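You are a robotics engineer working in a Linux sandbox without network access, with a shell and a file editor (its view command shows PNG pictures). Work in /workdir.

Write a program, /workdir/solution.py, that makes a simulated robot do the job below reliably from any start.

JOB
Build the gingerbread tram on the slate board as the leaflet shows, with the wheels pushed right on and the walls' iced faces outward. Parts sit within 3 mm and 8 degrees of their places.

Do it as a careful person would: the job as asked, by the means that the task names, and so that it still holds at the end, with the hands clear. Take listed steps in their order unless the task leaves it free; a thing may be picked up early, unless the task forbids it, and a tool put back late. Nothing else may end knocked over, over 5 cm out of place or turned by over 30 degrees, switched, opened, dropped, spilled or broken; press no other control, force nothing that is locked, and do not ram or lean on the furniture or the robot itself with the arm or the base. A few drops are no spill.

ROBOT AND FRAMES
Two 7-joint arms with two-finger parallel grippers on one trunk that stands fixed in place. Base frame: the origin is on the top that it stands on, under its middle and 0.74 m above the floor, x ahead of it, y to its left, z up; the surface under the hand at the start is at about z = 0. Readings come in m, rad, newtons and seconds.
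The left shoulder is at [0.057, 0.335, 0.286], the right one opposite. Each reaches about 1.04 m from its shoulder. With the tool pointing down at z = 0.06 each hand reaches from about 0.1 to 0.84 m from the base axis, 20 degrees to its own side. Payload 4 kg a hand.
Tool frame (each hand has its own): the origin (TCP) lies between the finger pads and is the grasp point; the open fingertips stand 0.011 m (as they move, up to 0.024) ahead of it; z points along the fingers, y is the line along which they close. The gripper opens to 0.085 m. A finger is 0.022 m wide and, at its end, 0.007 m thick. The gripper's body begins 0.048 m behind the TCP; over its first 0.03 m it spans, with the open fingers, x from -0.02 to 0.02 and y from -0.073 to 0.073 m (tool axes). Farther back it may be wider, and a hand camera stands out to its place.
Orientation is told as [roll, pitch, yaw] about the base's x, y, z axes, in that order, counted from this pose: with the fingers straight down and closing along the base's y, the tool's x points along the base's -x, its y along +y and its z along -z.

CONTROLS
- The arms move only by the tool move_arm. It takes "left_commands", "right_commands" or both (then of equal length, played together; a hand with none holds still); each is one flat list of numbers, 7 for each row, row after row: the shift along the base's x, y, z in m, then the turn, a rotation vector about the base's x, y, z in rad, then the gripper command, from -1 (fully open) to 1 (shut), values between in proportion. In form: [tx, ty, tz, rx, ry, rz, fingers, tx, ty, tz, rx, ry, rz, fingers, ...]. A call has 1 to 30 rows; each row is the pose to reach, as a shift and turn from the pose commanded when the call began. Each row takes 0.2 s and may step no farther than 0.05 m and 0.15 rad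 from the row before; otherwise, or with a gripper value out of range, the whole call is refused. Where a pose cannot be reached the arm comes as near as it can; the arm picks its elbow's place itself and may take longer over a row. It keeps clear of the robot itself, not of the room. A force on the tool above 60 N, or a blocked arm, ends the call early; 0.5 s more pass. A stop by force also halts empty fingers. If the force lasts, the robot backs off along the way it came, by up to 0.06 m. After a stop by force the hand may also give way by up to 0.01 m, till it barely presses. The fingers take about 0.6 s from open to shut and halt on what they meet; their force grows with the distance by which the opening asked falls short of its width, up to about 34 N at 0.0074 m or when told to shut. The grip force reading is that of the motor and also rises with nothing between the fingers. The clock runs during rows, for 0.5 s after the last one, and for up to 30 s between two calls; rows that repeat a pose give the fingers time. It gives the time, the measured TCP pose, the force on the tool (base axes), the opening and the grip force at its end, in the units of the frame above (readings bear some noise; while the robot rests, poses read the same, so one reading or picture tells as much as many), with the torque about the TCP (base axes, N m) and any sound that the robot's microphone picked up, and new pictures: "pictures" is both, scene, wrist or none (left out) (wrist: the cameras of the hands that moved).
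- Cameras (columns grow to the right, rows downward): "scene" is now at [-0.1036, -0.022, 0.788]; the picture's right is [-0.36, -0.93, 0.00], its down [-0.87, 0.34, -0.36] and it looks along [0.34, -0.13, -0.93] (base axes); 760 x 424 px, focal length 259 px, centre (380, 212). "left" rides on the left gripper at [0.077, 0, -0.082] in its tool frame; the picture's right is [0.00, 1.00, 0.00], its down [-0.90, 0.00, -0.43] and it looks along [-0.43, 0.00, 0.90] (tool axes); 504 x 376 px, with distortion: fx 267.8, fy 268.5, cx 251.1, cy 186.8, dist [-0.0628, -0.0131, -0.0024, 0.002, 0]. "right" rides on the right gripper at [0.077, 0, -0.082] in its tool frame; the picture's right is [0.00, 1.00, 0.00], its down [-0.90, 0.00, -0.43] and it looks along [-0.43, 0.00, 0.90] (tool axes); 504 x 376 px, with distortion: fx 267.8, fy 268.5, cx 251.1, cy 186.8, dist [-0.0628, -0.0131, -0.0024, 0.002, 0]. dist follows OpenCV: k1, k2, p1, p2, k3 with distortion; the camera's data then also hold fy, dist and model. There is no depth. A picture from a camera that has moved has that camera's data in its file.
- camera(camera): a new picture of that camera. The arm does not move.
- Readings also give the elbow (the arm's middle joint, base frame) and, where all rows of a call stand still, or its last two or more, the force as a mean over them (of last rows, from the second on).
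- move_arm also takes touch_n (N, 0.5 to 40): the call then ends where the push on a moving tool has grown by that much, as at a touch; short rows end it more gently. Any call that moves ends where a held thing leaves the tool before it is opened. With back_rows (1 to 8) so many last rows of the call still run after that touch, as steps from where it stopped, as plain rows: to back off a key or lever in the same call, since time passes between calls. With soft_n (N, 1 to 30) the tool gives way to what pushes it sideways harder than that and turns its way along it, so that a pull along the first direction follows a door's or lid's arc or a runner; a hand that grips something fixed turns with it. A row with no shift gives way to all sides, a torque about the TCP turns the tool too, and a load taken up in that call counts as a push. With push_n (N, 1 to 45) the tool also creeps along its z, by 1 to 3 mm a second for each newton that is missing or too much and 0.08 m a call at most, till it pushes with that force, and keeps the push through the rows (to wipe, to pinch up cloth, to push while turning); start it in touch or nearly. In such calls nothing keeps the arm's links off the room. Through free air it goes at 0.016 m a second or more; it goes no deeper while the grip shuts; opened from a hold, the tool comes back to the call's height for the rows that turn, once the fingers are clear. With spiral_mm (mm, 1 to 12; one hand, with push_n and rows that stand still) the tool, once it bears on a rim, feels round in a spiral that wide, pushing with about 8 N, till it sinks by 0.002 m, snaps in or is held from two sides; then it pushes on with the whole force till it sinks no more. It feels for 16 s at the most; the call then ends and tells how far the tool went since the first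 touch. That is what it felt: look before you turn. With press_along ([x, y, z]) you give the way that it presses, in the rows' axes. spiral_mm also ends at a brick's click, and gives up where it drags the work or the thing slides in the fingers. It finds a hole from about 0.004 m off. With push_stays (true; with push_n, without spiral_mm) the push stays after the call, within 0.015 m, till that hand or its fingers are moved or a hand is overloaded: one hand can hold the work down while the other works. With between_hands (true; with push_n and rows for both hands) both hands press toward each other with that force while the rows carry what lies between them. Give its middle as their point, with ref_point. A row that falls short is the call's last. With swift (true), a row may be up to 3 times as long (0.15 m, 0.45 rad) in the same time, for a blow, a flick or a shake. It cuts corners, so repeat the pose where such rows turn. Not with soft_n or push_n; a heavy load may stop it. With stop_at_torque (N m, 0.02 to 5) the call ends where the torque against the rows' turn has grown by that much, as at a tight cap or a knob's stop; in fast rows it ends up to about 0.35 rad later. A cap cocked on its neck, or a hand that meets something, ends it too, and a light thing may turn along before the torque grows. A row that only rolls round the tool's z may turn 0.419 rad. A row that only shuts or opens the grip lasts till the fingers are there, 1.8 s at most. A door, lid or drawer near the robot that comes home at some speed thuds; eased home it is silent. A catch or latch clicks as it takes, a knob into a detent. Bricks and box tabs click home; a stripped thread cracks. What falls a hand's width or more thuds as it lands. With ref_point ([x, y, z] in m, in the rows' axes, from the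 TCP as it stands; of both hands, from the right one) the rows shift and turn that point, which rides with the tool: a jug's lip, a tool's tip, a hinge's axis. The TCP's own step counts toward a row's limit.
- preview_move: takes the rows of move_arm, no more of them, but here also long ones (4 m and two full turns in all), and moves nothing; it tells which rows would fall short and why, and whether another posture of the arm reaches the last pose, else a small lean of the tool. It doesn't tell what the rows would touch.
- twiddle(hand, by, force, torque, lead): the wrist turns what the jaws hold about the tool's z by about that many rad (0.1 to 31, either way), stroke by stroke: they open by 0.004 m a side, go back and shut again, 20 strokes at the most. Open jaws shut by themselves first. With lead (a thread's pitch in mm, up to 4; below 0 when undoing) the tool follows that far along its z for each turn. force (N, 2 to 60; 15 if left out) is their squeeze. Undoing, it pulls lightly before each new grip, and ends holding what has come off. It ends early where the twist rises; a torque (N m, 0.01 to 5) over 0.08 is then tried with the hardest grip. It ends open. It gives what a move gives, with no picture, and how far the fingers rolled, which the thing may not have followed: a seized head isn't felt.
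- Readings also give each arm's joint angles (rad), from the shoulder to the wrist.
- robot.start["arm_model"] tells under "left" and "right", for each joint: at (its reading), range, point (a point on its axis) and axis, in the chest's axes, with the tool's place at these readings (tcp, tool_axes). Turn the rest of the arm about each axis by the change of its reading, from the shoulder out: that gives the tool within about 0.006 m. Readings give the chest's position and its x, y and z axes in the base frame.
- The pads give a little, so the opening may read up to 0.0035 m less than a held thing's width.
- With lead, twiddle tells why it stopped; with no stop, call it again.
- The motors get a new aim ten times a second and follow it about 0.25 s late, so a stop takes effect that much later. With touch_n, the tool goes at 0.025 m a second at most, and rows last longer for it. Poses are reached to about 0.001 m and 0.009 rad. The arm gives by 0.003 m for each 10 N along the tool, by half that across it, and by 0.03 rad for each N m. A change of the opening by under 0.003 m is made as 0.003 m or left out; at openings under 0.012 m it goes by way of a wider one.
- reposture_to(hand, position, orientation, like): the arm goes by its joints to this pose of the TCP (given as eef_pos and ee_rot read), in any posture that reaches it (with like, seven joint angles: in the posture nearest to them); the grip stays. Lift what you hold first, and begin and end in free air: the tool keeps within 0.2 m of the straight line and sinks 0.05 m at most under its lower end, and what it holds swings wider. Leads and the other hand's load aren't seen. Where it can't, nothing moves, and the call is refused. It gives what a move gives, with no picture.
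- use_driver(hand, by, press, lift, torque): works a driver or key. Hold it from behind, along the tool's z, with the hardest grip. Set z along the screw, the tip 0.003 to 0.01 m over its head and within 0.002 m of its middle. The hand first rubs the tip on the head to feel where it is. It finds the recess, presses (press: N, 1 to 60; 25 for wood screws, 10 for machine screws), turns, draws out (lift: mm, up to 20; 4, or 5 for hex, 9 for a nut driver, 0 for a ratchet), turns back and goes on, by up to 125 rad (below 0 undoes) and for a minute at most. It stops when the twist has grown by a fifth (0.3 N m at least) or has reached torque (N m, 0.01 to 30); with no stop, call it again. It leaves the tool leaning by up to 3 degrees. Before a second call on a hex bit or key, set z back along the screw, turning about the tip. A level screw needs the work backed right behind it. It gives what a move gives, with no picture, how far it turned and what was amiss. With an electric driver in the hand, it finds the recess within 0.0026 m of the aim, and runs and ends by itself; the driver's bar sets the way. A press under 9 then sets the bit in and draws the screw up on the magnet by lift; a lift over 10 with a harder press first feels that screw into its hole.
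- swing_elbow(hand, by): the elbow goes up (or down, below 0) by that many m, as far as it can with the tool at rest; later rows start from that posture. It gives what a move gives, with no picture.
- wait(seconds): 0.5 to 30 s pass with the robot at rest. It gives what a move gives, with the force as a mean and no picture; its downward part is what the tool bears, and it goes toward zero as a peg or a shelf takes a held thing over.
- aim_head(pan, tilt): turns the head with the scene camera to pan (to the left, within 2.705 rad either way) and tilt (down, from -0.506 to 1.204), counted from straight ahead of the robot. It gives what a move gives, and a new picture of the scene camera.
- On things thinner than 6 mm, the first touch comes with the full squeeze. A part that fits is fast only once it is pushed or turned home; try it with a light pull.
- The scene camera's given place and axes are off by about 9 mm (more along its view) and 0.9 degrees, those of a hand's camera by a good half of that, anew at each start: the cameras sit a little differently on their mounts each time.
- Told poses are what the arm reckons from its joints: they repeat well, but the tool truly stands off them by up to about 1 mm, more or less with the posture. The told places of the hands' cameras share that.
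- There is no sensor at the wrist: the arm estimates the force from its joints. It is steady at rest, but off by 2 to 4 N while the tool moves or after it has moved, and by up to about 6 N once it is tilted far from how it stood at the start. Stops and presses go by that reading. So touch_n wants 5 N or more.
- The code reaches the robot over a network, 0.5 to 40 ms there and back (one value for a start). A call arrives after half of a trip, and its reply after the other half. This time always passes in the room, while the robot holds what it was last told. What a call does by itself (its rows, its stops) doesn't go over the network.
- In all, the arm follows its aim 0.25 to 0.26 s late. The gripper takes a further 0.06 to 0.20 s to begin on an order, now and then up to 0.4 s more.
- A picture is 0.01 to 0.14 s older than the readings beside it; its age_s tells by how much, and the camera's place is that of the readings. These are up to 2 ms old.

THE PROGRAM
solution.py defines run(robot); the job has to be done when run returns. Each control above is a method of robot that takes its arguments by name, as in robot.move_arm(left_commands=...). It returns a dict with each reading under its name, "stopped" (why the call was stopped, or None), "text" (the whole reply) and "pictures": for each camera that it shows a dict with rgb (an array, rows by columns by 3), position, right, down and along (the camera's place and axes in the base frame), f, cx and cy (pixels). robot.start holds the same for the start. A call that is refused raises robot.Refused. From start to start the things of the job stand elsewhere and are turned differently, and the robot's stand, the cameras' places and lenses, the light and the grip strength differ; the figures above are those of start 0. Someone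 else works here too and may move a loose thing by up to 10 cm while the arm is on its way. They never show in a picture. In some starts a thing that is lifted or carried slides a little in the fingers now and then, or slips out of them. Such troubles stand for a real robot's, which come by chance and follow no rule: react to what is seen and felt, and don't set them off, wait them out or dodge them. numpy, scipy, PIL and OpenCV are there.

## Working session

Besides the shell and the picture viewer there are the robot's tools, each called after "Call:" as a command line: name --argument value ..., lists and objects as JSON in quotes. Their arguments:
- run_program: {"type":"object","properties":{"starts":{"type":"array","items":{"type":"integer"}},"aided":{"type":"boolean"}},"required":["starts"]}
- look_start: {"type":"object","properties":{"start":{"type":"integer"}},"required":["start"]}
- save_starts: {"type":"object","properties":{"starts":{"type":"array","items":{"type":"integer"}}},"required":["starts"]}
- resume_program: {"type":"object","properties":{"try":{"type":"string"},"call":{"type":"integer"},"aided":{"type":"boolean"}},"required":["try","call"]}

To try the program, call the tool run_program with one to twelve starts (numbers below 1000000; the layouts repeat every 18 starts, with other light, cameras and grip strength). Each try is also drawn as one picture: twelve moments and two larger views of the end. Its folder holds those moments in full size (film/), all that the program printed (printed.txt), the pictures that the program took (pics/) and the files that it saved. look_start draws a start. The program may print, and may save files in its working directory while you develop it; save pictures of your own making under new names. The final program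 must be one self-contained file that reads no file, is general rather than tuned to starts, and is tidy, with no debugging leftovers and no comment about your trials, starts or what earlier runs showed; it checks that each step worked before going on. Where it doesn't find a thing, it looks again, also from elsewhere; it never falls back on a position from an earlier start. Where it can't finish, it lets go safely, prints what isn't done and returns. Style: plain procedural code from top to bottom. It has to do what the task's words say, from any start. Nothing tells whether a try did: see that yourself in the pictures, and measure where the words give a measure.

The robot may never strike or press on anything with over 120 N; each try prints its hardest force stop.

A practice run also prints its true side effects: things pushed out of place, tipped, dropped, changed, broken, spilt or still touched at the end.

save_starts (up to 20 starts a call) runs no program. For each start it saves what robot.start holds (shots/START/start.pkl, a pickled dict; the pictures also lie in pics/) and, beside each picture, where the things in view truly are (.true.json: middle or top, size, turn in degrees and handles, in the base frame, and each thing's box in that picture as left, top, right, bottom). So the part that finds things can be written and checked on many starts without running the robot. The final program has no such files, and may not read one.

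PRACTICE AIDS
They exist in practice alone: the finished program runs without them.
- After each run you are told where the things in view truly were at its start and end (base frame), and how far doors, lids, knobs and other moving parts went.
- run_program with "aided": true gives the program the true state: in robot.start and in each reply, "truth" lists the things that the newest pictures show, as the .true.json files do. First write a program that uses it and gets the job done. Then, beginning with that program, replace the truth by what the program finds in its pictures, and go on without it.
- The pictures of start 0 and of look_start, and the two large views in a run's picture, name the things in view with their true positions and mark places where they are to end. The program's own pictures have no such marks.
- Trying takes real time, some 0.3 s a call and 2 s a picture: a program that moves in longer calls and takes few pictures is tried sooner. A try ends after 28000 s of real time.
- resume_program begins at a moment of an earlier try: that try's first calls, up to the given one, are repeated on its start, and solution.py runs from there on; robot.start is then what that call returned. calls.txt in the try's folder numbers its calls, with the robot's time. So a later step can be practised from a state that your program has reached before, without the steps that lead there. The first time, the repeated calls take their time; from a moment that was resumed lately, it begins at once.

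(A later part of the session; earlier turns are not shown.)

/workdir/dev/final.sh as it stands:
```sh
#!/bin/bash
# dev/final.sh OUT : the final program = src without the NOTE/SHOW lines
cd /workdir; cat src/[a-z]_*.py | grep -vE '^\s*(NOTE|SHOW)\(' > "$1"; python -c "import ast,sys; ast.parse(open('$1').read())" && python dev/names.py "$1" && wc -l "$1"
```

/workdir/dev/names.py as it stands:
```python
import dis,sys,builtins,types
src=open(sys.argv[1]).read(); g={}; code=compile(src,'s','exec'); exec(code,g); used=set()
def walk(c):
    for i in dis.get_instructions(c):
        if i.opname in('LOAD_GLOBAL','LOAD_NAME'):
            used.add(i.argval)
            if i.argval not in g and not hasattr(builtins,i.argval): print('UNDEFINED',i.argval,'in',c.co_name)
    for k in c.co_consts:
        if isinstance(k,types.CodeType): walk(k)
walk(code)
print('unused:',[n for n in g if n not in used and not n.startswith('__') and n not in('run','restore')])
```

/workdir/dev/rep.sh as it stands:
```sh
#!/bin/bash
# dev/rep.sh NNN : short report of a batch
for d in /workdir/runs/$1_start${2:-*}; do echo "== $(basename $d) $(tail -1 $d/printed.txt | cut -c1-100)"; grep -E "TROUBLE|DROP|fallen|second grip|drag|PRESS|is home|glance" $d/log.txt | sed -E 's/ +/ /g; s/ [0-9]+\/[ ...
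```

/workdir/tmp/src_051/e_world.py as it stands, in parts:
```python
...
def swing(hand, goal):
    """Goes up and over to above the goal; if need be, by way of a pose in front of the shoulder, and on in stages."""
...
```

```bash
cd /workdir
dev/final.sh tmp/solution_051.py; dev/rep.sh 051; for d in runs/051_start*; do echo $d swings $(grep -c "swing" $d/log.txt) false $(grep -c "swing.*False" $d/log.txt) detour $(grep -c "detour" $d/log.txt) refused $(grep -c REFUSED $d/log.txt) firmer $(grep -c firmer $d/log.txt) short $(grep -c short $d/log.txt); done; python tmp/m8.py 051 2>&1 | tail -15
```

```text
unused: []
1833 tmp/solution_051.py
== 051_start158 The tram is built.
== 051_start159 The tram is built.
== 051_start160 The tram is built.
== 051_start161 The tram is built.
== 051_start162 The tram is built.
[224] TROUBLE end wall 1 the end wall 1 has its iced face the other way
[264] TROUBLE end wall 2 the end wall 2 has its iced face the other way
== 051_start163 The tram is built.
== 051_start164 The tram is built.
== 051_start165 The tram is built.
== 051_start166 The tram is built.
[346] TROUBLE side wall 2 stopped in row 8 (right hand): the held thing left the tool; the commanded pose is now the measured one
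[352] TROUBLE side wall 2 the side wall 2 has slipped out of the fingers
[382] fallen side wall 2 (0.9, 731) [ 469.8 -245.41 35.72] up [0. 0. 1.]
[382] is home side wall 2 -50.954 282.404
[388] glance side wall 2 [ 0.56 -0.12 0.13 -7.97 -4.54 2. ] 0.833 224
[462] TROUBLE sign 1 the sign 1 has been moved
[470] TROUBLE sign 1 the sign 1 is not where it was seen
[492] fallen sign 1 (0.95, 171) [104.42 150.57 9.16] up [0. 0.02 1. ]
[492] is home sign 1 -120.798 275.268
[499] glance sign 1 [ -2.99 -1.05 0.21 -19.6 -2.01 4.04] 0.887 142
== 051_start167 The tram is built.
== 051_start168 The tram is built.
[273] TROUBLE end wall 1 the end wall 1 has its iced face the other way
[316] TROUBLE end wall 2 the end wall 2 has its iced face the other way
== 051_start169 The tram is built.
runs/051_start158 swings 61 false 0 detour 0 refused 0 firmer 22 short 0
runs/051_start159 swings 58 false 0 detour 0 refused 0 firmer 8 short 0
runs/051_start160 swings 70 false 0 detour 1 refused 1 firmer 2 short 0
runs/051_start161 swings 60 false 0 detour 0 refused 0 firmer 3 short 0
runs/051_start162 swings 64 false 0 detour 0 refused 0 firmer 5 short 0
runs/051_start163 swings 58 false 0 detour 0 refused 0 firmer 8 short 0
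runs/051_start164 swings 63 false 0 detour 0 refused 0 firmer 2 short 0
runs/051_start165 swings 64 false 0 detour 0 refused 0 firmer 9 short 0
runs/051_start166 swings 70 false 0 detour 0 refused 0 firmer 11 short 0
runs/051_start167 swings 61 false 1 detour 1 refused 0 firmer 18 short 0
runs/051_start168 swings 75 false 1 detour 4 refused 3 firmer 24 short 0
runs/051_start169 swings 59 false 0 detour 0 refused 0 firmer 1 short 0
```

View /workdir/runs/051_start166/film.png

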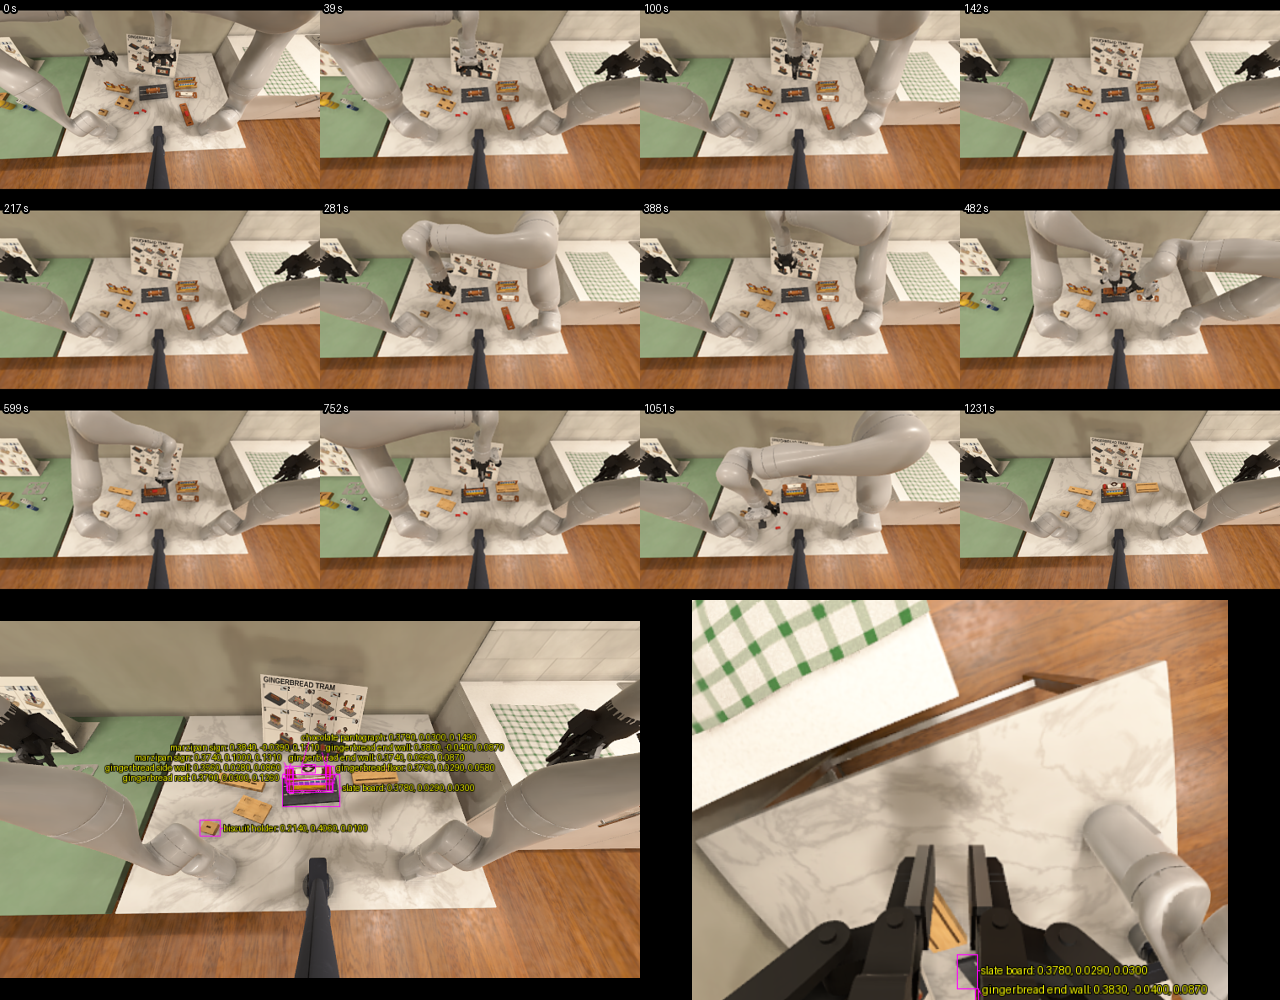

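```bash
cd /workdir; cat src/a_geom.py src/b_parts.py
```

```text
import heapq
import itertools

import cv2
import numpy as np
from scipy.optimize import least_squares
from scipy.spatial import KDTree
from scipy.spatial.transform import Rotation

MM = 0.001


# ---------------------------------------------------------------- frames

def frame(x=0.0, y=0.0, z=0.0, yaw=0.0, pitch=0.0, roll=0.0):
    pose = np.eye(4)
    pose[:3, :3] = Rotation.from_euler('xyz', [roll, pitch, yaw]).as_matrix()
    pose[:3, 3] = x, y, z
    return pose


def nudge(six):
    """The frame of a shift (three numbers) and a rotation vector (three more)."""
    pose = np.eye(4)
    pose[:3, :3] = cv2.Rodrigues(np.array(six[3:], float))[0]
    pose[:3, 3] = six[:3]
    return pose


def inv(pose):
    return np.linalg.inv(pose)


def place(pose, points):
    return np.asarray(points) @ pose[:3, :3].T + pose[:3, 3]


def yaw_of(pose):
    return np.arctan2(pose[1, 0], pose[0, 0])


def wrap(angle, period=2 * np.pi):
    return (angle + period / 2) % period - period / 2


def norm(vectors):
    return np.linalg.norm(vectors, axis=-1)


# ---------------------------------------------------------------- solid models

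COLOURS = {
    'table': (180, 180, 180), 'ginger': (162, 97, 52), 'wood': (183, 145, 97), 'red': (185, 50, 45),
    'chocolate': (80, 52, 38), 'icing': (225, 223, 216), 'slate': (64, 66, 70), 'yellow': (235, 175, 48),
    'blue': (118, 138, 168), 'hollow': (60, 48, 40), 'red hollow': (58, 8, 7), 'finger': (60, 60, 60)}
PAINTS = list(COLOURS)
PALETTE = np.array(list(COLOURS.values()), float)
PLANE_AXES = {'x': [1, 2, 0], 'y': [0, 2, 1], 'z': [0, 1, 2]}


def rectangle(length, width, u=0.0, v=0.0, radius=0.0):
    if not radius:
        return [(u + a * length / 2, v + b * width / 2) for a, b in ((1, 1), (-1, 1), (-1, -1), (1, -1))]
    return [(cu + radius * np.cos(t), cv + radius * np.sin(t))
            for k, (cu, cv) in enumerate(rectangle(length - 2 * radius, width - 2 * radius, u, v))
            for t in np.linspace(k, k + 1, 5) * np.pi / 2]


def circle(diameter, u=0.0, v=0.0, sides=24):
    turns = np.arange(sides) * 2 * np.pi / sides
    return np.c_[u + diameter / 2 * np.cos(turns), v + diameter / 2 * np.sin(turns)]


def mirrored(half):
    return list(half) + [(-u, v) for u, v in reversed(half)]


def prism(paint, outline, axis, low, high, blunt=0.0):
    """An outline (mm) in the plane of the two other axes, drawn out along one axis; blunt is the edges' radius."""
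    start = np.array(outline, float) * MM
    if np.sum(start[:, 0] * np.roll(start[:, 1], -1) - start[:, 1] * np.roll(start[:, 0], -1)) < 0:
        start = start[::-1]
    side = np.roll(start, -1, 0) - start
    low, high = sorted((low * MM, high * MM))
    return {'paint': PAINTS.index(paint), 'axes': PLANE_AXES[axis], 'start': start, 'side': side, 'blunt': blunt * MM,
            'out': np.c_[side[:, 1], -side[:, 0]] / norm(side)[:, None],
            'low': np.r_[start.min(0), low], 'high': np.r_[start.max(0), high]}


def model(*prisms, spacing=1.3 * MM):
    """A solid, with points along its edges: place, direction and the normals of the two faces that meet there."""
    edges, blunt = [], []
    for p in prisms:
        low, high = p['low'][2], p['high'][2]
        back = np.argsort(p['axes'])
        for k, (start, side, out) in enumerate(zip(p['start'], p['side'], p['out'])):
            lines = [([*start, low], [*side, 0], [0, 0, -1]), ([*start, high], [*side, 0], [0, 0, 1]),
                     ([*start, low], [0, 0, high - low], [*p['out'][k - 1], 0])]
            for begin, span, second in lines[:3 if high - low > 2 * MM else 2]:
                count = max(1, int(norm(span) / spacing))
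                edges += [np.array([np.add(begin, np.multiply(span, (i + 0.5) / count)), span / norm(span),
                                    [*out, 0], second])[:, back] for i in range(count)]
                blunt += [p['blunt']] * count
    edges = np.array(edges)
    return {'prisms': prisms, 'edges': edges, 'blunt': np.array(blunt),
            'low': edges[:, 0].min(0), 'high': edges[:, 0].max(0)}


def seen_points(solid, chosen, eye):
    """Where the chosen edge points appear to be from the eye, as the edges are rounded."""
    point, along, first, second = solid['edges'][chosen].transpose(1, 0, 2)
    rim = np.sum(first * (eye - point), 1) * np.sum(second * (eye - point), 1) < 0
    outward = np.where(rim[:, None], np.cross(along, eye - point), first + second)
    outward *= (np.sign(np.sum(outward * (first + second), 1)) / norm(outward))[:, None]
    corner = (first + second) / (1 + np.sum(first * second, 1, keepdims=True))
    return point + solid['blunt'][chosen, None] * (outward - corner)


def crosses_box(eye, rays, low, high):
    a, b = (low - eye) / rays, (high - eye) / rays
    return np.maximum(np.minimum(a, b).max(1), 0) <= np.maximum(a, b).min(1) + 1e-6


def hit_prism(p, eye, rays):
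    """Depth and face normal where rays meet a prism, all in the prism's own axes."""
    depth, normal = np.full(len(rays), np.inf), np.zeros((len(rays), 3))
    front = np.sum((eye[:2] - p['start']) * p['out'], 1) > 0
    if front.any():
        start, side, out = p['start'][front], p['side'][front], p['out'][front]
        t = np.sum((start - eye[:2]) * out, 1) / np.minimum(rays[:, :2] @ out.T, -1e-9)
        along = (np.sum((eye[:2] - start) * side, 1) + t * (rays[:, :2] @ side.T)) / np.sum(side ** 2, 1)
        height = eye[2] + t * rays[:, 2:]
        t[(along < 0) | (along > 1) | (height < p['low'][2]) | (height > p['high'][2])] = np.inf
        depth, normal[:, :2] = t.min(1), out[t.argmin(1)]
    cap = np.clip(eye[2], p['low'][2], p['high'][2])
    t = (cap - eye[2]) / rays[:, 2]
    u, v = (eye[k] + t[:, None] * rays[:, k:k + 1] - p['start'][:, k] for k in (0, 1))
    crossed = ((v < 0) != (v < p['side'][:, 1])) & ((v * p['side'][:, 0] > u * p['side'][:, 1]) == (p['side'][:, 1] > 0))
    inside = (crossed.sum(1) % 2 == 1) & (t > 0)
    depth[inside], normal[inside] = t[inside], (0, 0, np.sign(eye[2] - cap))
    return depth, normal


def cast(bodies, eye, rays):
    """Depth, paint and shade of what rays meet first among the bodies, each a (model, pose)."""
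    depth, paint, shade = np.full(len(rays), np.inf), np.zeros(len(rays), int), np.ones(len(rays))
    for solid, pose in bodies:
        own_eye, own_rays = place(inv(pose), eye), rays @ pose[:3, :3] + 1e-12
        near = np.flatnonzero(crosses_box(own_eye, own_rays, solid['low'], solid['high']))
        for p in solid['prisms'] if len(near) else ():
            axes = p['axes']
            some = near[crosses_box(own_eye[axes], own_rays[near][:, axes], p['low'], p['high'])]
            if len(some):
                t, normal = hit_prism(p, own_eye[axes], own_rays[some][:, axes])
                first = t < depth[some]
                some = some[first]
                depth[some], paint[some] = t[first], p['paint']
                shade[some] = 0.65 + 0.35 * (normal[first] @ pose[2, axes]).clip(0, 1)
    return depth, paint, shade


# ---------------------------------------------------------------- pictures

def project(view, points, camera=None):
    local = place(inv(view['camera'] if camera is None else camera), points)
    x, y = (local[..., k] / np.maximum(local[..., 2], 0.005) for k in (0, 1))
    k1, k2, p1, p2 = view['dist'][:4]
    r2 = np.minimum(x * x + y * y, 2.0)
    radial = 1 + k1 * r2 + k2 * r2 * r2
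    x, y = x * radial + 2 * p1 * x * y + p2 * (r2 + 2 * x * x), y * radial + p1 * (r2 + 2 * y * y) + 2 * p2 * x * y
    lens = view['lens']
    return np.stack([x * lens[0, 0] + lens[0, 2], y * lens[1, 1] + lens[1, 2]], -1)


def rays_through(view, pixels):
    flat = cv2.undistortPoints(np.array(pixels, float).reshape(-1, 1, 2), view['lens'], view['dist'])[:, 0]
    return np.c_[flat, np.ones(len(flat))] @ view['camera'][:3, :3].T


def within(view, pixels, margin=0):
    rows, columns = view['rgb'].shape[:2]
    return np.all((pixels >= margin) & (pixels <= (columns - 1 - margin, rows - 1 - margin)), -1)


def sample(image, pixels):
    pixels = pixels.astype(np.float32)
    return cv2.remap(image, pixels[..., 0], pixels[..., 1], cv2.INTER_CUBIC, borderMode=cv2.BORDER_REPLICATE)


def tones(rgb):
    """Brightness and two hue figures, scaled so that one is a usual stray within a paint."""
    r, g, b = np.moveaxis(np.log(np.maximum(rgb, 0) + 14), -1, 0)
    return np.stack([(r + g + b) / 3 / 0.45, (r - g) / 0.13, (g - b) / 0.2], -1)


def white_balanced(rgb):
    """The picture scaled so that the bright, nearly grey table top has its nominal colour."""
    rgb = rgb.astype(np.float32)
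    some = rgb[::4, ::4].reshape(-1, 3) + 1
    grey = some[(some.max(1) < 1.45 * some.min(1)) & (some[:, 1] < 1.07 * some[:, 0])]
    grey = grey[grey.sum(1) >= 0.6 * np.percentile(grey.sum(1), 95)] if len(grey) else some
    unclipped = grey[grey.max(1) < 250]
    hue = np.median((unclipped / unclipped.mean(1, keepdims=True)) if len(unclipped) else np.ones((1, 3)), 0)
    return (rgb * PALETTE[0] / (hue * np.median(grey))).astype(np.float32)


def match_edges(view, solid, pose, others, reach):
    """Finds the solid's visible edges in the picture, within reach (px) of where the pose puts them."""
    eye = view['camera'][:3, 3]
    edges = solid['edges']
    sight = place(inv(pose), eye) - edges[:, 0]
    facing = np.einsum('nkj,nj->nk', edges[:, 2:], sight) > 0
    rim = facing[:, 0] != facing[:, 1]
    crease = facing.all(1) & (np.abs((edges[:, 2] - edges[:, 3]) @ pose[2, :3]) > 0.7)
    points = place(pose, edges[:, 0])
    pixels = project(view, points)
    step = project(view, points + MM * edges[:, 1] @ pose[:3, :3].T) - pixels
    density = np.minimum(norm(step) * 1.3 / 2.5, 1) * (rim | crease) * within(view, pixels, 4)
    keep = np.flatnonzero(np.diff(np.floor(np.cumsum(np.r_[0, density]))) > 0)
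    found = {'chosen': keep[:0], 'points': np.zeros((0, 3)), 'normal': np.zeros((0, 2)), 'offset': np.zeros(0),
             'weight': np.zeros(0), 'expected': 0}
    if not len(keep):
        return found
    points, pixels = points[keep], pixels[keep]
    normal = step[keep, ::-1] * (1, -1) / norm(step[keep])[:, None]
    beside = [rays_through(view, pixels + k * normal) for k in (-2.4, -0.6, 0.6, 2.4)]
    depth, paint, shade = (a.reshape(5, -1) for a in cast([(solid, pose), *others], eye, np.vstack([points - eye, *beside])))
    colour = PALETTE[paint] * shade[..., None]
    usable = (((1 - depth[0]) * norm(points - eye) < 0.6 * MM) & (paint[1:] < PAINTS.index('finger')).all(0)
              & (paint[1] == paint[2]) & (paint[3] == paint[4]) & (norm(colour[3] - colour[2]) > 35)
              & (crease[keep] | (paint[2] != paint[3])))
    if not usable.any():
        return found
    same_paint = (paint[2] == paint[3])[usable]
    keep, normal, before, after = keep[usable], normal[usable], colour[2, usable], colour[3, usable]
    points = seen_points(solid, keep, place(inv(pose), eye))
    pixels = project(view, place(pose, points))

    shifts = np.arange(-reach - 2.5, reach + 2.6, 0.5)
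    line = pixels[:, None] + shifts[:, None] * normal[:, None]
    profile = sum(sample(view['rgb'], line + k * normal[:, None, ::-1] * (1, -1)) for k in (-1, 0, 1)) / 3
    change = (profile[:, 3:-1] - profile[:, 1:-3] + profile[:, 4:] - profile[:, :-4]) / 3
    slope = np.einsum('nsc,nc->ns', change, (after - before) / norm(after - before)[:, None])
    seen = tones(profile)
    unlike = [np.sum((seen[:, part] - tones(side)[:, None]) ** 2, -1)
              for part, side in ((slice(1, -9), before), (slice(9, -1), after))]
    middle, left, right = slope[:, 3:-3], slope[:, 2:-4], slope[:, 4:-2]
    peak = (middle >= left) & (middle > right) & (middle > 4)
    score = peak * np.sqrt(np.abs(middle)) * np.exp(-0.5 * (shifts[5:-5] / (reach + 1)) ** 2)
    likeness = 1 / (1 + unlike[0] / 5) / (1 + unlike[1] / 5)
    best = np.arange(len(score)), (score * likeness).argmax(1)
    good = peak[best] & (likeness[best] > 0.06)
    exact = shifts[5:-5][best[1]] + 0.25 * (left - right)[best] / np.minimum((left + right - 2 * middle)[best], -1e-6)
    weight = np.minimum(middle[best] / 18, 1) * np.minimum(likeness[best] / 0.25, 1) * np.where(same_paint, 0.5, 1)
    return {'chosen': keep[good], 'points': points[good], 'normal': normal[good], 'weight': weight[good],
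            'offset': (np.sum(pixels * normal, 1) + exact)[good], 'expected': len(keep)}


def misfit(view, found, pose, camera=None):
    """How far (px) the pose puts each matched edge point off its edge in the picture."""
    return np.sum(project(view, place(pose, found['points']), camera) * found['normal'], 1) - found['offset']


def solve(errors, weight, start, spread, tolerance):
    """Robust least squares on errors(x) in px, with x drawn toward zero by its spread."""
    x = start.copy()
    for _ in range(2):
        now = errors(x)
        slopes = np.array([(errors(x + 1e-6 * e) - now) / 1e-6 for e in np.eye(len(x))]).T * spread
        step = np.zeros(len(x))
        for k in range(8):
            trust = (weight / 0.6 / (1 + ((now + slopes @ step) / (tolerance * (1 + 2 * 0.6 ** k))) ** 2)) ** 2
            normal = slopes.T @ (slopes * trust[:, None]) + np.eye(len(x))
            step = -np.linalg.solve(normal, slopes.T @ (trust * now) + x / spread)
        x = x + step * spread
    return x


# ---------------------------------------------------------------- the kit (mm)

def band(width, low, high, u=0.0):
    return rectangle(width, high - low, u, (low + high) / 2)


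def at(x=0.0, y=0.0, z=0.0, yaw=0.0, pitch=0.0, roll=0.0):
    """A frame given in mm and degrees."""
    return frame(x * MM, y * MM, z * MM, *np.radians([yaw, pitch, roll]))


BOTH = (1, -1)
BOARD = model(
    prism('slate', rectangle(230.2, 130.1), 'z', 0, 14.7, 3),
    prism('ginger', rectangle(110, 28.2), 'z', 13, 46, 0.8),
    *[prism('icing', rectangle(216.6, 3.4, 0, s * 20), 'z', 14.7, 15) for s in BOTH],
    *[prism('icing', circle(6, s * 32, 31.4), 'y', -28.7, 28.7, 0.6) for s in BOTH],
    *[prism('icing', circle(6, s * 32), 'z', 46, 58.5, 0.6) for s in BOTH])
WHEEL = model(
    prism('chocolate', circle(28), 'y', -5.3, 5.3, 1),
    *[prism('icing', circle(21), 'y', s * 5.3, s * 5.6) for s in BOTH],
    *[prism('chocolate', circle(16.3), 'y', s * 5.3, s * 5.62) for s in BOTH])
FLOOR = model(
    prism('ginger', rectangle(176, 54, radius=8), 'z', 0, 10),
    prism('red', rectangle(40, 24, radius=3), 'z', 10, 24, 3),
    *[prism('hollow', circle(6.5, s * 32), 'z', z, z + 0.02) for s in BOTH for z in (-0.02, 10)],
    *[prism('hollow', rectangle(6.4, 24.5, s * 70), 'z', z, z + 0.02) for s in BOTH for z in (-0.02, 10)])
END_WALL = model(
    prism('ginger', mirrored([(12, -14), (12, 0), (37, 0), (37, 60), (26.5, 60), (26.5, 29.5), (19.5, 29.5),
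                              (19.5, 60), (12, 60), (12, 76)]), 'y', -3, 3, 0.3),
    prism('icing', band(35.3, 29.6, 57.3), 'y', 3, 3.05),
    prism('blue', band(28.2, 33.2, 53.6), 'y', 3, 3.07),
    prism('yellow', band(35.3, 2.5, 29.6), 'y', 3, 3.05))
SIDE_WALL = model(
    prism('ginger', mirrored([(66.5, 0), (66.5, 30.5), (73.5, 30.5), (73.5, 0), (84, 0), (84, 60)]), 'y', -3, 3, 0.3),
    prism('icing', band(129, 29.5, 57.3), 'y', 3, 3.05),
    *[prism('blue', band(16, 33.4, 53.4, k * 20.65), 'y', 3, 3.07) for k in np.arange(6) - 2.5],
    prism('yellow', band(129, 2.5, 29.5), 'y', 3, 3.05))
ROOF = model(
    prism('ginger', rectangle(176, 56, radius=8), 'z', 0, 6),
    prism('icing', rectangle(96.3, 30.3, radius=8), 'z', 6, 20),
    prism('hollow', rectangle(16.5, 6.5), 'z', 20, 20.02),
    *[prism('icing', rectangle(116, 7, 0, s * 21.5), 'z', 6, 6.3) for s in BOTH],
    *[prism('hollow', rectangle(7.2, 25, s * 70), 'z', z, z + 0.02) for s in BOTH for z in (-0.02, 6)])
FIGURE_TWO = [(-8.6, 11), (-8.1, 13), (-6.5, 14.2), (-4.7, 14.6), (-2.6, 14.1), (-1.2, 12.8), (-0.8, 11.1), (-1.4, 9.2),
              (-5.4, 5.1), (-0.7, 5.1), (-0.7, 3.2), (-8.8, 3.2), (-7.9, 5.8), (-3.4, 10), (-3.2, 11.8), (-4.7, 12.7),
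              (-6, 12.1), (-6.3, 10.8)]
ROUTE_NUMBER = [('icing', FIGURE_TWO, 7.55),
                ('icing', circle(7.2, 4.2, 11.2, 14), 7.55), ('icing', circle(7.7, 4.2, 6.35, 14), 7.55),
                ('red', circle(2.85, 4.2, 11.4, 8), 7.57), ('red', circle(3.35, 4.2, 6.3, 8), 7.57)]
SIGN = model(
    prism('red', rectangle(34, 15, radius=2.3), 'z', 0, 18, 0.2),
    prism('red hollow', rectangle(24.6, 6.6), 'z', -0.02, 0),
    *[prism(paint, np.multiply(outline, (-s, 1)), 'y', s * 7.5, s * top) for s in BOTH for paint, outline, top in ROUTE_NUMBER])
PANTOGRAPH = model(
    prism('chocolate', mirrored([(8, -13), (8, 0), (10.5, 0), (25, 19), (9, 38)]), 'y', -2.9, 2.9),
    *[prism('icing', [(14.8, 19), (0, 31.4), (-14.8, 19), (0, 6.6)], 'y', s * 2.9, s * 3.1) for s in BOTH])
LEAFLET = model(prism('table', [(0, 0), (153, 265), (193, 0)], 'y', -210, 210), spacing=0.05)
LEAFLET_PRINT = model(
    prism('slate', band(121, 11, 79, -101), 'x', -0.2, 0),
    prism('icing', band(48, 32, 59, -101), 'x', -0.4, 0),
    *[prism('ginger', band(21, 30, 61, s * 35 - 101), 'x', -0.3, 0) for s in BOTH],
    prism('slate', [(147, 39), (81, 13), (55, 36), (120, 62)], 'x', -0.2, 0),
    prism('slate', [(195, 221), (132, 194), (106, 216), (169, 241)], 'x', -0.2, 0))


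def holder(length, width, height, slot=0.0, places=()):
    return model(prism('wood', rectangle(length, width), 'z', 0, height),
                 *[prism('hollow', rectangle(slot, 6.6, x, y), 'z', height, height + 0.02) for x, y in places])


# Things that stand on the table, each with the parts that it holds at first.
STANDING = {
    'board': (BOARD, {}), 'floor': (FLOOR, {}), 'roof': (ROOF, {}),
    'side wall holder': (holder(190, 84, 20, 169, [(0, 26), (0, -26)]),
                         {'side wall 1': (SIDE_WALL, at(0, 26, 6)), 'side wall 2': (SIDE_WALL, at(0, -26, 6))}),
    'end wall holder': (holder(200, 44, 22, 24.6, [(60, 0), (-60, 0)]),
                        {'end wall 1': (END_WALL, at(60, 0, 22)), 'end wall 2': (END_WALL, at(-60, 0, 22))}),
    'wheel holder': (holder(130, 84, 12), {f'wheel {k + 1}': (WHEEL, at(x, y, 19.5))
                                           for k, (x, y) in enumerate(rectangle(70, 50))}),
    'pantograph holder': (holder(56, 44, 20, 16.6, [(0, 0)]), {'pantograph': (PANTOGRAPH, at(0, 0, 20))}),
    'sign 1': (SIGN, {}), 'sign 2': (SIGN, {}), 'leaflet': (LEAFLET, {'print': (LEAFLET_PRINT, at(pitch=30))})}

# What lies around the table top: a higher counter on its right, the wall behind it, and other things at or below its level.
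TABLE_SIZE = np.array([900, 1230])
SURROUNDINGS = model(*[prism('finger', rectangle(2000, 2000, *np.multiply(side, TABLE_SIZE / 2 + 985)), 'z', -1, height)
                       for side, height in (((0, -1), 170), ((1, 0), 900), ((0, 1), 0), ((-1, 0), 0))], spacing=0.05)

# The head's post and the two arms' feet, with the room that the robot leaves around them.
ROBOT_POSTS = model(prism('finger', circle(96), 'z', 0, 700), prism('finger', rectangle(190, 62, -20), 'z', 80, 112),
                    prism('finger', [(0, 100), (-45, 100), (-170, 800), (-100, 800)], 'y', -28, 28),
                    *[prism('finger', circle(140, 60, s * 330), 'z', 0, 700) for s in BOTH], spacing=1)
WRIST = model(prism('finger', circle(104), 'z', -320, -70), prism('finger', rectangle(70, 56, 72), 'z', -118, -60), spacing=1)
DOWN = np.diag([-1.0, 1.0, -1.0, 1.0])


def fingertip_lead(width):
    """How far the fingertips stand ahead of the TCP at this opening."""
    return 0.024 - 0.013 * (min(max(width, 0), 0.085) / 0.085) ** 2.3


def gripper(width):
    """The fingers and their links in the tool frame, for what they hide from the hand's camera."""
    gap, tip = width / 2 / MM, fingertip_lead(width) / MM
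    pad = [(gap - 0.6, tip + 0.8), (gap + 7.2, tip + 0.8), (gap + 14.5, tip - 8), (gap + 15, tip - 39), (gap - 0.6, tip - 39)]
    links = [(gap - 0.6, tip - 36), (gap + 18, tip - 30), (gap + 36, tip - 37), (78, -70), (0, -70), (0, -50)]
    return model(*[prism('finger', [(s * y, z) for y, z in outline], 'x', -half, half)
                   for s in BOTH for outline, half in ((pad, 11.8), (links, 16))], spacing=1)
```

```bash
cd /workdir; cat src/c_see.py; sed -n 258,282p src/f_build.py
```

```text
# ---------------------------------------------------------------- finding things in a picture

INDEPENDENT_POINTS = 100
# How bright a paint may appear, the sheen on it, and how unusual that is for a thing and for the table.
SHADES = ((1.1, 0, 0, 0), (0.8, 0, 0, 0), (0.58, 0, 0, 0.7), (0.42, 0, 0.7, 2.5), (0.3, 0, 1.5, 5), (0.2, 0, 3, 8),
          (0.5, 18, 0.5, 2), (0.75, 28, 0.7, 0), (0.9, 50, 1.5, 0))


def make_view(picture, mount):
    u, _, v = np.linalg.svd(np.c_[picture['right'], picture['down'], picture['along']])
    told = np.eye(4)
    told[:3, :3], told[:3, 3] = u @ v, picture['position']
    lens = np.array([[picture['f'], 0, picture['cx']], [0, picture.get('fy', picture['f']), picture['cy']], [0, 0, 1]])
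    return {'rgb': white_balanced(picture['rgb']), 'told': told, 'camera': told @ mount, 'lens': lens,
            'dist': np.array(picture.get('dist', np.zeros(5)), float), 'hidden': []}


def paint_shares(view):
    """For each pixel, how likely it shows each paint."""
    if 'shares' not in view:
        seen = tones(view['rgb'])
        odds = np.stack([np.exp(-0.35 * np.sum((seen - tone) ** 2, -1)) + 1e-9
                         for tone in tones(PALETTE[:PAINTS.index('hollow')] * 0.85).astype(np.float32)], -1)
        odds[..., 0] += odds[..., PAINTS.index('icing')]
        odds[..., PAINTS.index('icing')] = 0
        view['shares'] = odds / (odds.sum(-1, keepdims=True) + 0.003)
    return view['shares']


def level_grid(centre, half, step):
    ticks = np.arange(-half, half + 1) * step
    return np.stack([*np.meshgrid(centre[0] + ticks, centre[1] + ticks), np.full((len(ticks),) * 2, centre[2])], -1)


def moved(bodies, pose):
    return [(solid, pose @ own) for solid, own in bodies]


def corners(bodies):
    return np.vstack([place(pose, np.stack(np.meshgrid(*zip(solid['low'], solid['high'])), -1).reshape(-1, 3))
                      for solid, pose in bodies])


def edge_points(bodies):
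    return np.vstack([place(pose, solid['edges'][:, 0]) for solid, pose in bodies])


def table_pose(view):
    """Where the table top is, by the drop in brightness across its outline."""
    grid = level_grid((0.33, 0, 0), 170, 5 * MM)
    outline = np.zeros(TABLE_SIZE[::-1] // 5 - 8, np.float32)
    outline = np.pad(np.pad(outline, 4, constant_values=1), 4, constant_values=-1)
    score = cv2.matchTemplate(np.log(sample(view['rgb'], project(view, grid))[..., 2].clip(20, 180)), outline, cv2.TM_CCORR)
    return frame(*grid[tuple(np.unravel_index(score.argmax(), score.shape) + np.array(outline.shape) // 2)])


def search(view, bodies, centre, radius, yaws):
    """Slides and turns a coloured drawing of the bodies over the table around centre. Gives (score, pose) by rank."""
    bodies = [(solid, own) for solid, own in bodies if any(p['paint'] for p in solid['prisms'])]
    eye, box = view['camera'][:3, 3], corners(bodies)
    height = np.ptp(box[:, 2])
    middle = np.array([centre[0], centre[1], box[:, 2].max() - height / 2])
    size = norm(box[:, :2]).max() + height / 2 * min(norm(middle[:2] - eye[:2]) / (eye[2] - middle[2]), 2)
    step = max(size / 26, 1.5 * MM)
    half, slack = int(size / step) + 4, int(radius / step) + 1
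    window = level_grid(middle, half + slack, step)
    pixels = project(view, window)
    known_depth, known_paint, _ = (a.reshape(window.shape[:2]) for a in cast(view['hidden'], eye, window.reshape(-1, 3) - eye))
    blind = ~within(view, pixels) | (known_depth < 1) | (known_paint == bodies[0][0]['prisms'][0]['paint'])
    shares = paint_shares(view)[tuple(np.where(blind[..., None], 0, pixels + 0.5).astype(int).T[::-1])].transpose(1, 0, 2)
    shares[blind] = 0.35
    rays = level_grid(middle, half, step).reshape(-1, 3) - eye
    results = []
    for yaw in yaws:
        depth, paint, _ = (a.reshape(2 * half + 1, -1) for a in cast(moved(bodies, frame(*middle[:2], 0, yaw)), eye, rays))
        inside = np.isfinite(depth)
        paint[paint == PAINTS.index('icing')] = 0
        masks = {k: (inside & (paint == k)).astype(np.float32) for k in set(paint[inside]) if k < PAINTS.index('hollow')}
        if not masks:
            continue
        main = max(masks, key=lambda k: masks[k].sum() * (k > 0))
        if shares[..., main][~blind].sum() < 0.15 * masks[main].sum():
            return []
        around = cv2.dilate(inside.astype(np.float32), np.ones((7, 7))) - inside
        terms = [(shares[..., k], mask) for k, mask in masks.items()]
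        terms.append((np.where(blind, 0.35, 0.5 + 0.5 * shares[..., 0] - 0.5 * shares[..., main]), around))
        means = [cv2.matchTemplate(np.ascontiguousarray(share, np.float32), mask / mask.sum(), cv2.TM_CCORR)
                 for share, mask in terms]
        score = np.exp(np.average(np.log(0.05 + np.array(means)), 0, [mask.sum() ** 0.3 for _, mask in terms]))
        peaks = np.argwhere(score == cv2.dilate(score, np.ones((9, 9))))
        for row, column in sorted(peaks, key=lambda p: -score[tuple(p)])[:3]:
            results.append((score[row, column], frame(*window[row + half, column + half, :2], 0, yaw)))
    return sorted(results, key=lambda result: -result[0])


def search_table(view, bodies, yaws):
    """The same over the whole table; one result for each spot."""
    results = [result for x in np.arange(0.08, 0.6, 0.16) for y in np.arange(-0.56, 0.6, 0.16)
               for result in search(view, bodies, (x, y), 0.085, yaws)]
    spots = []
    for score, pose in sorted(results, key=lambda result: -result[0]):
        if len(spots) < 3 and all(norm(pose[:2, 3] - known[:2, 3]) > 0.04 for _, known in spots):
            spots.append((score, pose))
    return spots


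def with_gains(view, known):
    """The view with, for each pixel, the known bodies' depth and how much better than they each paint accounts for it."""
    seen = tones(cv2.GaussianBlur(view['rgb'], None, 0.6))[..., None, :]
    costs = np.full((*seen.shape[:2], len(PAINTS)), 9, np.float32)
    for shade, sheen, on_things, on_table in SHADES:
        rarity = np.float32([on_table] + [on_things] * (len(PAINTS) - 1))
        costs = np.minimum(costs, np.square(seen - np.float32(tones(PALETTE * shade + sheen))) @ np.float32([3, 1, 1]) + rarity)
    costs[..., PAINTS.index('finger')] = 0
    eye, shape = view['camera'][:3, 3], costs.shape[:2]
    rays = rays_through(view, np.stack(np.meshgrid(*map(np.arange, shape[::-1])), -1))
    depth, paint, _ = cast([*known, *view['hidden'], (ROBOT_POSTS, np.eye(4))], eye, rays)
    printed = cast([body for body in known if body[0] is LEAFLET], eye, rays)[0] < depth + 0.01
    paint[printed] = PAINTS.index('finger')
    near = cv2.dilate(np.uint8(paint.reshape(shape)[..., None] == np.arange(len(PAINTS))), np.ones((5, 5)))
    return dict(view, depth=depth.reshape(shape), gains=(np.where(near, costs, 9).min(-1, keepdims=True) - costs).clip(-4, 4))


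def pixels_of(view, points):
    """The rows and columns at which points appear, and whether the known bodies leave them in sight."""
    pixels = project(view, points)
    inside = within(view, pixels)
    columns, rows = np.moveaxis((pixels * inside[..., None] + 0.5).astype(int), -1, 0)
    return rows, columns, inside & (place(inv(view['camera']), points)[..., 2] < view['depth'][rows, columns])


def strays(views, solid, centre, radius):
    """The likeliest points around centre where the pictures agree on something of the solid's colours that isn't known."""
    size, step = norm(solid['high'] - solid['low']), radius / 80
    paints = [p['paint'] for p in solid['prisms'] if p['paint'] < PAINTS.index('hollow')]
    grids = np.float32([level_grid((*centre[:2], z), 80, step) for z in np.arange(0.003, 0.17, 0.006)])
    signs, sights = [np.zeros(grids.shape[:-1])], 0
    for view in views:
        rows, columns, in_sight = pixels_of(view, grids)
        signs.append(np.clip(view['gains'][..., paints].max(-1) - 1, 0, 3)[rows, columns] / 3 * in_sight)
        sights += in_sight
    agreement = (np.sum(signs, 0) - np.max(signs, 0)) / np.maximum(sights - 1, 1)
    agreement = np.array([cv2.GaussianBlur(level, None, size / 6 / step) for level in agreement])
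    agreement /= 1 + (norm(grids[..., :2] - centre[:2]) / radius) ** 2
    points = []
    while len(points) < 2 and agreement.max() > 0.02:
        points.append(grids[np.unravel_index(agreement.argmax(), agreement.shape)])
        NOTE('stray', points[-1] / MM, float(agreement.max()))
        agreement[norm(grids[..., :2] - points[-1][:2]) < size] = 0
    return points


def skin(solid):
    """Points spread over the solid as seen from its six sides, each with its paint and its area as an outward vector."""
    size, pieces = solid['high'] - solid['low'], []
    for axis, side in itertools.product(range(3), BOTH):
        counts = np.where(np.arange(3) == axis, 1, np.ceil(size / (size @ np.roll(size, 1) / 170) ** 0.5))
        cells = np.stack(np.meshgrid(*[(np.arange(count) + 0.5) / count for count in counts]), -1).reshape(-1, 3)
        outward = side * np.eye(3)[axis]
        rays = solid['low'] + cells * size - 50 * outward
        depth, paint, _ = cast([(solid, np.eye(4))], 50 * outward, rays)
        pieces += [(50 * outward + d * ray, p, outward * np.prod(size / counts) / size[axis])
                   for d, ray, p in zip(depth, rays, paint) if np.isfinite(d)]
    return [np.array(column) for column in zip(*pieces)]


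def gain(views, surface, turns, shifts):
    """For each of many poses of a solid with this skin, how much better the pictures are accounted for with it there."""
    points, paints, areas = surface
    points, areas = points @ turns.transpose(0, 2, 1) + shifts[:, None], areas @ turns.transpose(0, 2, 1)
    total = np.sum((points[..., 2] < -2 * MM) * norm(areas), 1) * -15 * len(views)
    for view in views:
        rows, columns, in_sight = pixels_of(view, points)
        sight = view['camera'][:3, 3] - points
        solid_angles = np.maximum(np.sum(areas * sight, -1), 0) / norm(sight) ** 3
        total += np.sum(view['gains'][rows, columns, paints] * in_sight * solid_angles, 1)
    return total


def tumble(views, solid, point):
    """Tries the solid in many attitudes around the point and improves each by chance steps. Gives the best poses."""
    chance, surface = np.random.default_rng(0), skin(solid)
    size, middle = norm(solid['high'] - solid['low']), (solid['low'] + solid['high']) / 2
    surface[0] -= middle
    flat = Rotation.from_euler('zxz', np.c_[chance.integers(4, size=(600, 2)) * np.pi / 2, chance.uniform(0, 2 * np.pi, 600)])
    turns = np.r_[flat.as_matrix(), Rotation.from_quat(chance.normal(size=(600, 4))).as_matrix()]
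    shifts = point + chance.normal(size=(len(turns), 3)) * size / 10
    scores = gain(views, surface, turns, shifts)
    for keep, reach in ((600, 1), (300, 0.7), (100, 0.45), (40, 0.25), (20, 0.12)):
        turns, shifts, scores = (values[np.argsort(-scores)[:keep]] for values in (turns, shifts, scores))
        for _ in range(int(180 / keep ** 0.5)):
            step = chance.normal(size=(keep, 6)) * (chance.random((keep, 6)) < 0.5) * reach
            trial = Rotation.from_rotvec(step[:, 3:] * 0.4).as_matrix() @ turns, shifts + step[:, :3] * size / 10
            better = (new := gain(views, surface, *trial)) > scores
            turns[better], shifts[better], scores[better] = trial[0][better], trial[1][better], new[better]
    return [nudge([*shifts[k], *Rotation.from_matrix(turns[k]).as_rotvec()]) @ frame(*-middle) for k in np.argsort(-scores)]


def refine(views, bodies, guess, spread, others=(), reaches=(6, 3, 2)):
    """Fits the pose of a rigid group of bodies to the edges in the views.

    spread says how far the pose may be from the guess: three shifts and three turns, in its own axes.
    Gives the pose, the share of the expected edge points that agree with it, and their number."""
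    x, spread = np.zeros(6), np.array(spread, float)
    for reach in reaches:
        posed = moved(bodies, guess @ nudge(x))
        matches = [(view, own, match_edges(view, *posed[k], [*posed[:k], *posed[k + 1:], *others, *view['hidden']], reach))
                   for view in views for k, (_, own) in enumerate(bodies)]

        def errors(six):
            pose = guess @ nudge(six)
            return np.concatenate([misfit(view, found, pose @ own) for view, own, found in matches])

        weight = np.concatenate([found['weight'] for _, _, found in matches])
        weight = weight / max(len(weight) / INDEPENDENT_POINTS, 1) ** 0.5
        x = solve(errors, weight, x, spread, max(reach / 3, 0.6))
    agreeing = int(np.sum(np.abs(errors(x)) < 1.0))
    expected = sum(found['expected'] for _, _, found in matches)
    return {'pose': guess @ nudge(x), 'share': agreeing / max(expected, 1), 'count': agreeing}


def favour(views, bodies, instead, others):
    """The share of the telling pixels that speak for the bodies, not for what may be there instead; a half if they are few."""
    votes = [True, False] * 40
    for view in views:
        outline = project(view, corners([*bodies, *instead]))
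        pixels = np.stack(np.meshgrid(*np.linspace(outline.min(0), outline.max(0), 50).T), -1).reshape(-1, 2)
        pixels = pixels[within(view, pixels)]
        if len(pixels):
            rays, seen = rays_through(view, pixels), tones(sample(view['rgb'], pixels[None])[0])
            drawings = [cast([*some, *others, *view['hidden']], view['camera'][:3, 3], rays) for some in (bodies, instead)]
            first, second = (tones(PALETTE[paint] * shade[:, None]) for _, paint, shade in drawings)
            votes += list((norm(seen - first) < norm(seen - second))[norm(first - second) > 1.5])
    return np.mean(votes)
        try:
            travel(giver, behind(give, 0.12), give)
            swing(taker, behind(take, 0.12))
            preview(taker, take)
            break
        except Refusal as refusal:
            print(f'No handing over there: {refusal}')
    else:
        raise Trouble(f'the other hand has no way to take the {name}')

    go(giver, give)
    go(taker, behind(take, 0.05))
    SHOW(name + ' meet', [look(taker), look(giver)])
    try:
        close_on(name, grip, tool(giver) @ POSE[name] @ grip['turn'])
    except Trouble:
        release(taker)
        raise
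    set_fingers(giver, old['opening'])
    move(giver, behind(give, 0.12), step=0.015)
    bottom = corners([(SOLID[name], old['from'])])[:, 2].min()
    grip['from'] = frame(*old['from'][:2, 3], bottom - SOLID[name]['low'][2], yaw_of(POSE['board'] @ PLACE[name]))
    return grip
```

```bash
cd /workdir; dev/final.sh solution.py; awk 'length>130' solution.py; grep -n "NOTE\|SHOW\|pickle\|open(\|imwrite\|truth" solution.py; python -m pyflakes solution.py 2>&1 | head; ls runs/051_start166 | grep -v "^s[0-9]" ; grep -n "^ *#" solution.py
```

```text
unused: []
1833 solution.py
python3.13: No module named pyflakes
calls.txt
film
film.png
log.txt
pics
printed.txt
solution.py
13:# ---------------------------------------------------------------- frames
50:# ---------------------------------------------------------------- solid models
162:# ---------------------------------------------------------------- pictures
279:# ---------------------------------------------------------------- the kit (mm)
350:# Things that stand on the table, each with the parts that it holds at first.
362:# What lies around the table top: a higher counter on its right, the wall behind it, and other things at or below its level.
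367:# The head's post and the two arms' feet, with the room that the robot leaves around them.
389:# ---------------------------------------------------------------- finding things in a picture
392:# How bright a paint may appear, the sheen on it, and how unusual that is for a thing and for the table.
624:# ---------------------------------------------------------------- the arms
792:# ---------------------------------------------------------------- where things are
803:# How far a fit may stray from its guess: three shifts, then three turns.
1155:# ---------------------------------------------------------------- choosing a grip
1157:# 'in': how far from home the part first touches the tram and where it has caught (mm), and the push that it needs (N).
1158:# 'ends': how far its openings lie from its middle (mm).
1159:# 'grip': the force with which to hold it (N). The signs and the roof are soft: a hard grip would narrow their slots.
1160:# 'holds', best first: the point between the pads, the axis along which they close, the part's width there, how far the
1161:# fingertips may go beyond the point, and by how much they squeeze at first (mm).
1188:# Guesses at a slide in the fingers (mm down, degrees of swing), and shifts (mm) for a part that has missed its opening.
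1192:# The leaflet's steps: the part, its place on the board, and the parts that take it.
1290:# ---------------------------------------------------------------- taking a part
1527:# ---------------------------------------------------------------- setting a part in
1710:# ---------------------------------------------------------------- the job
```

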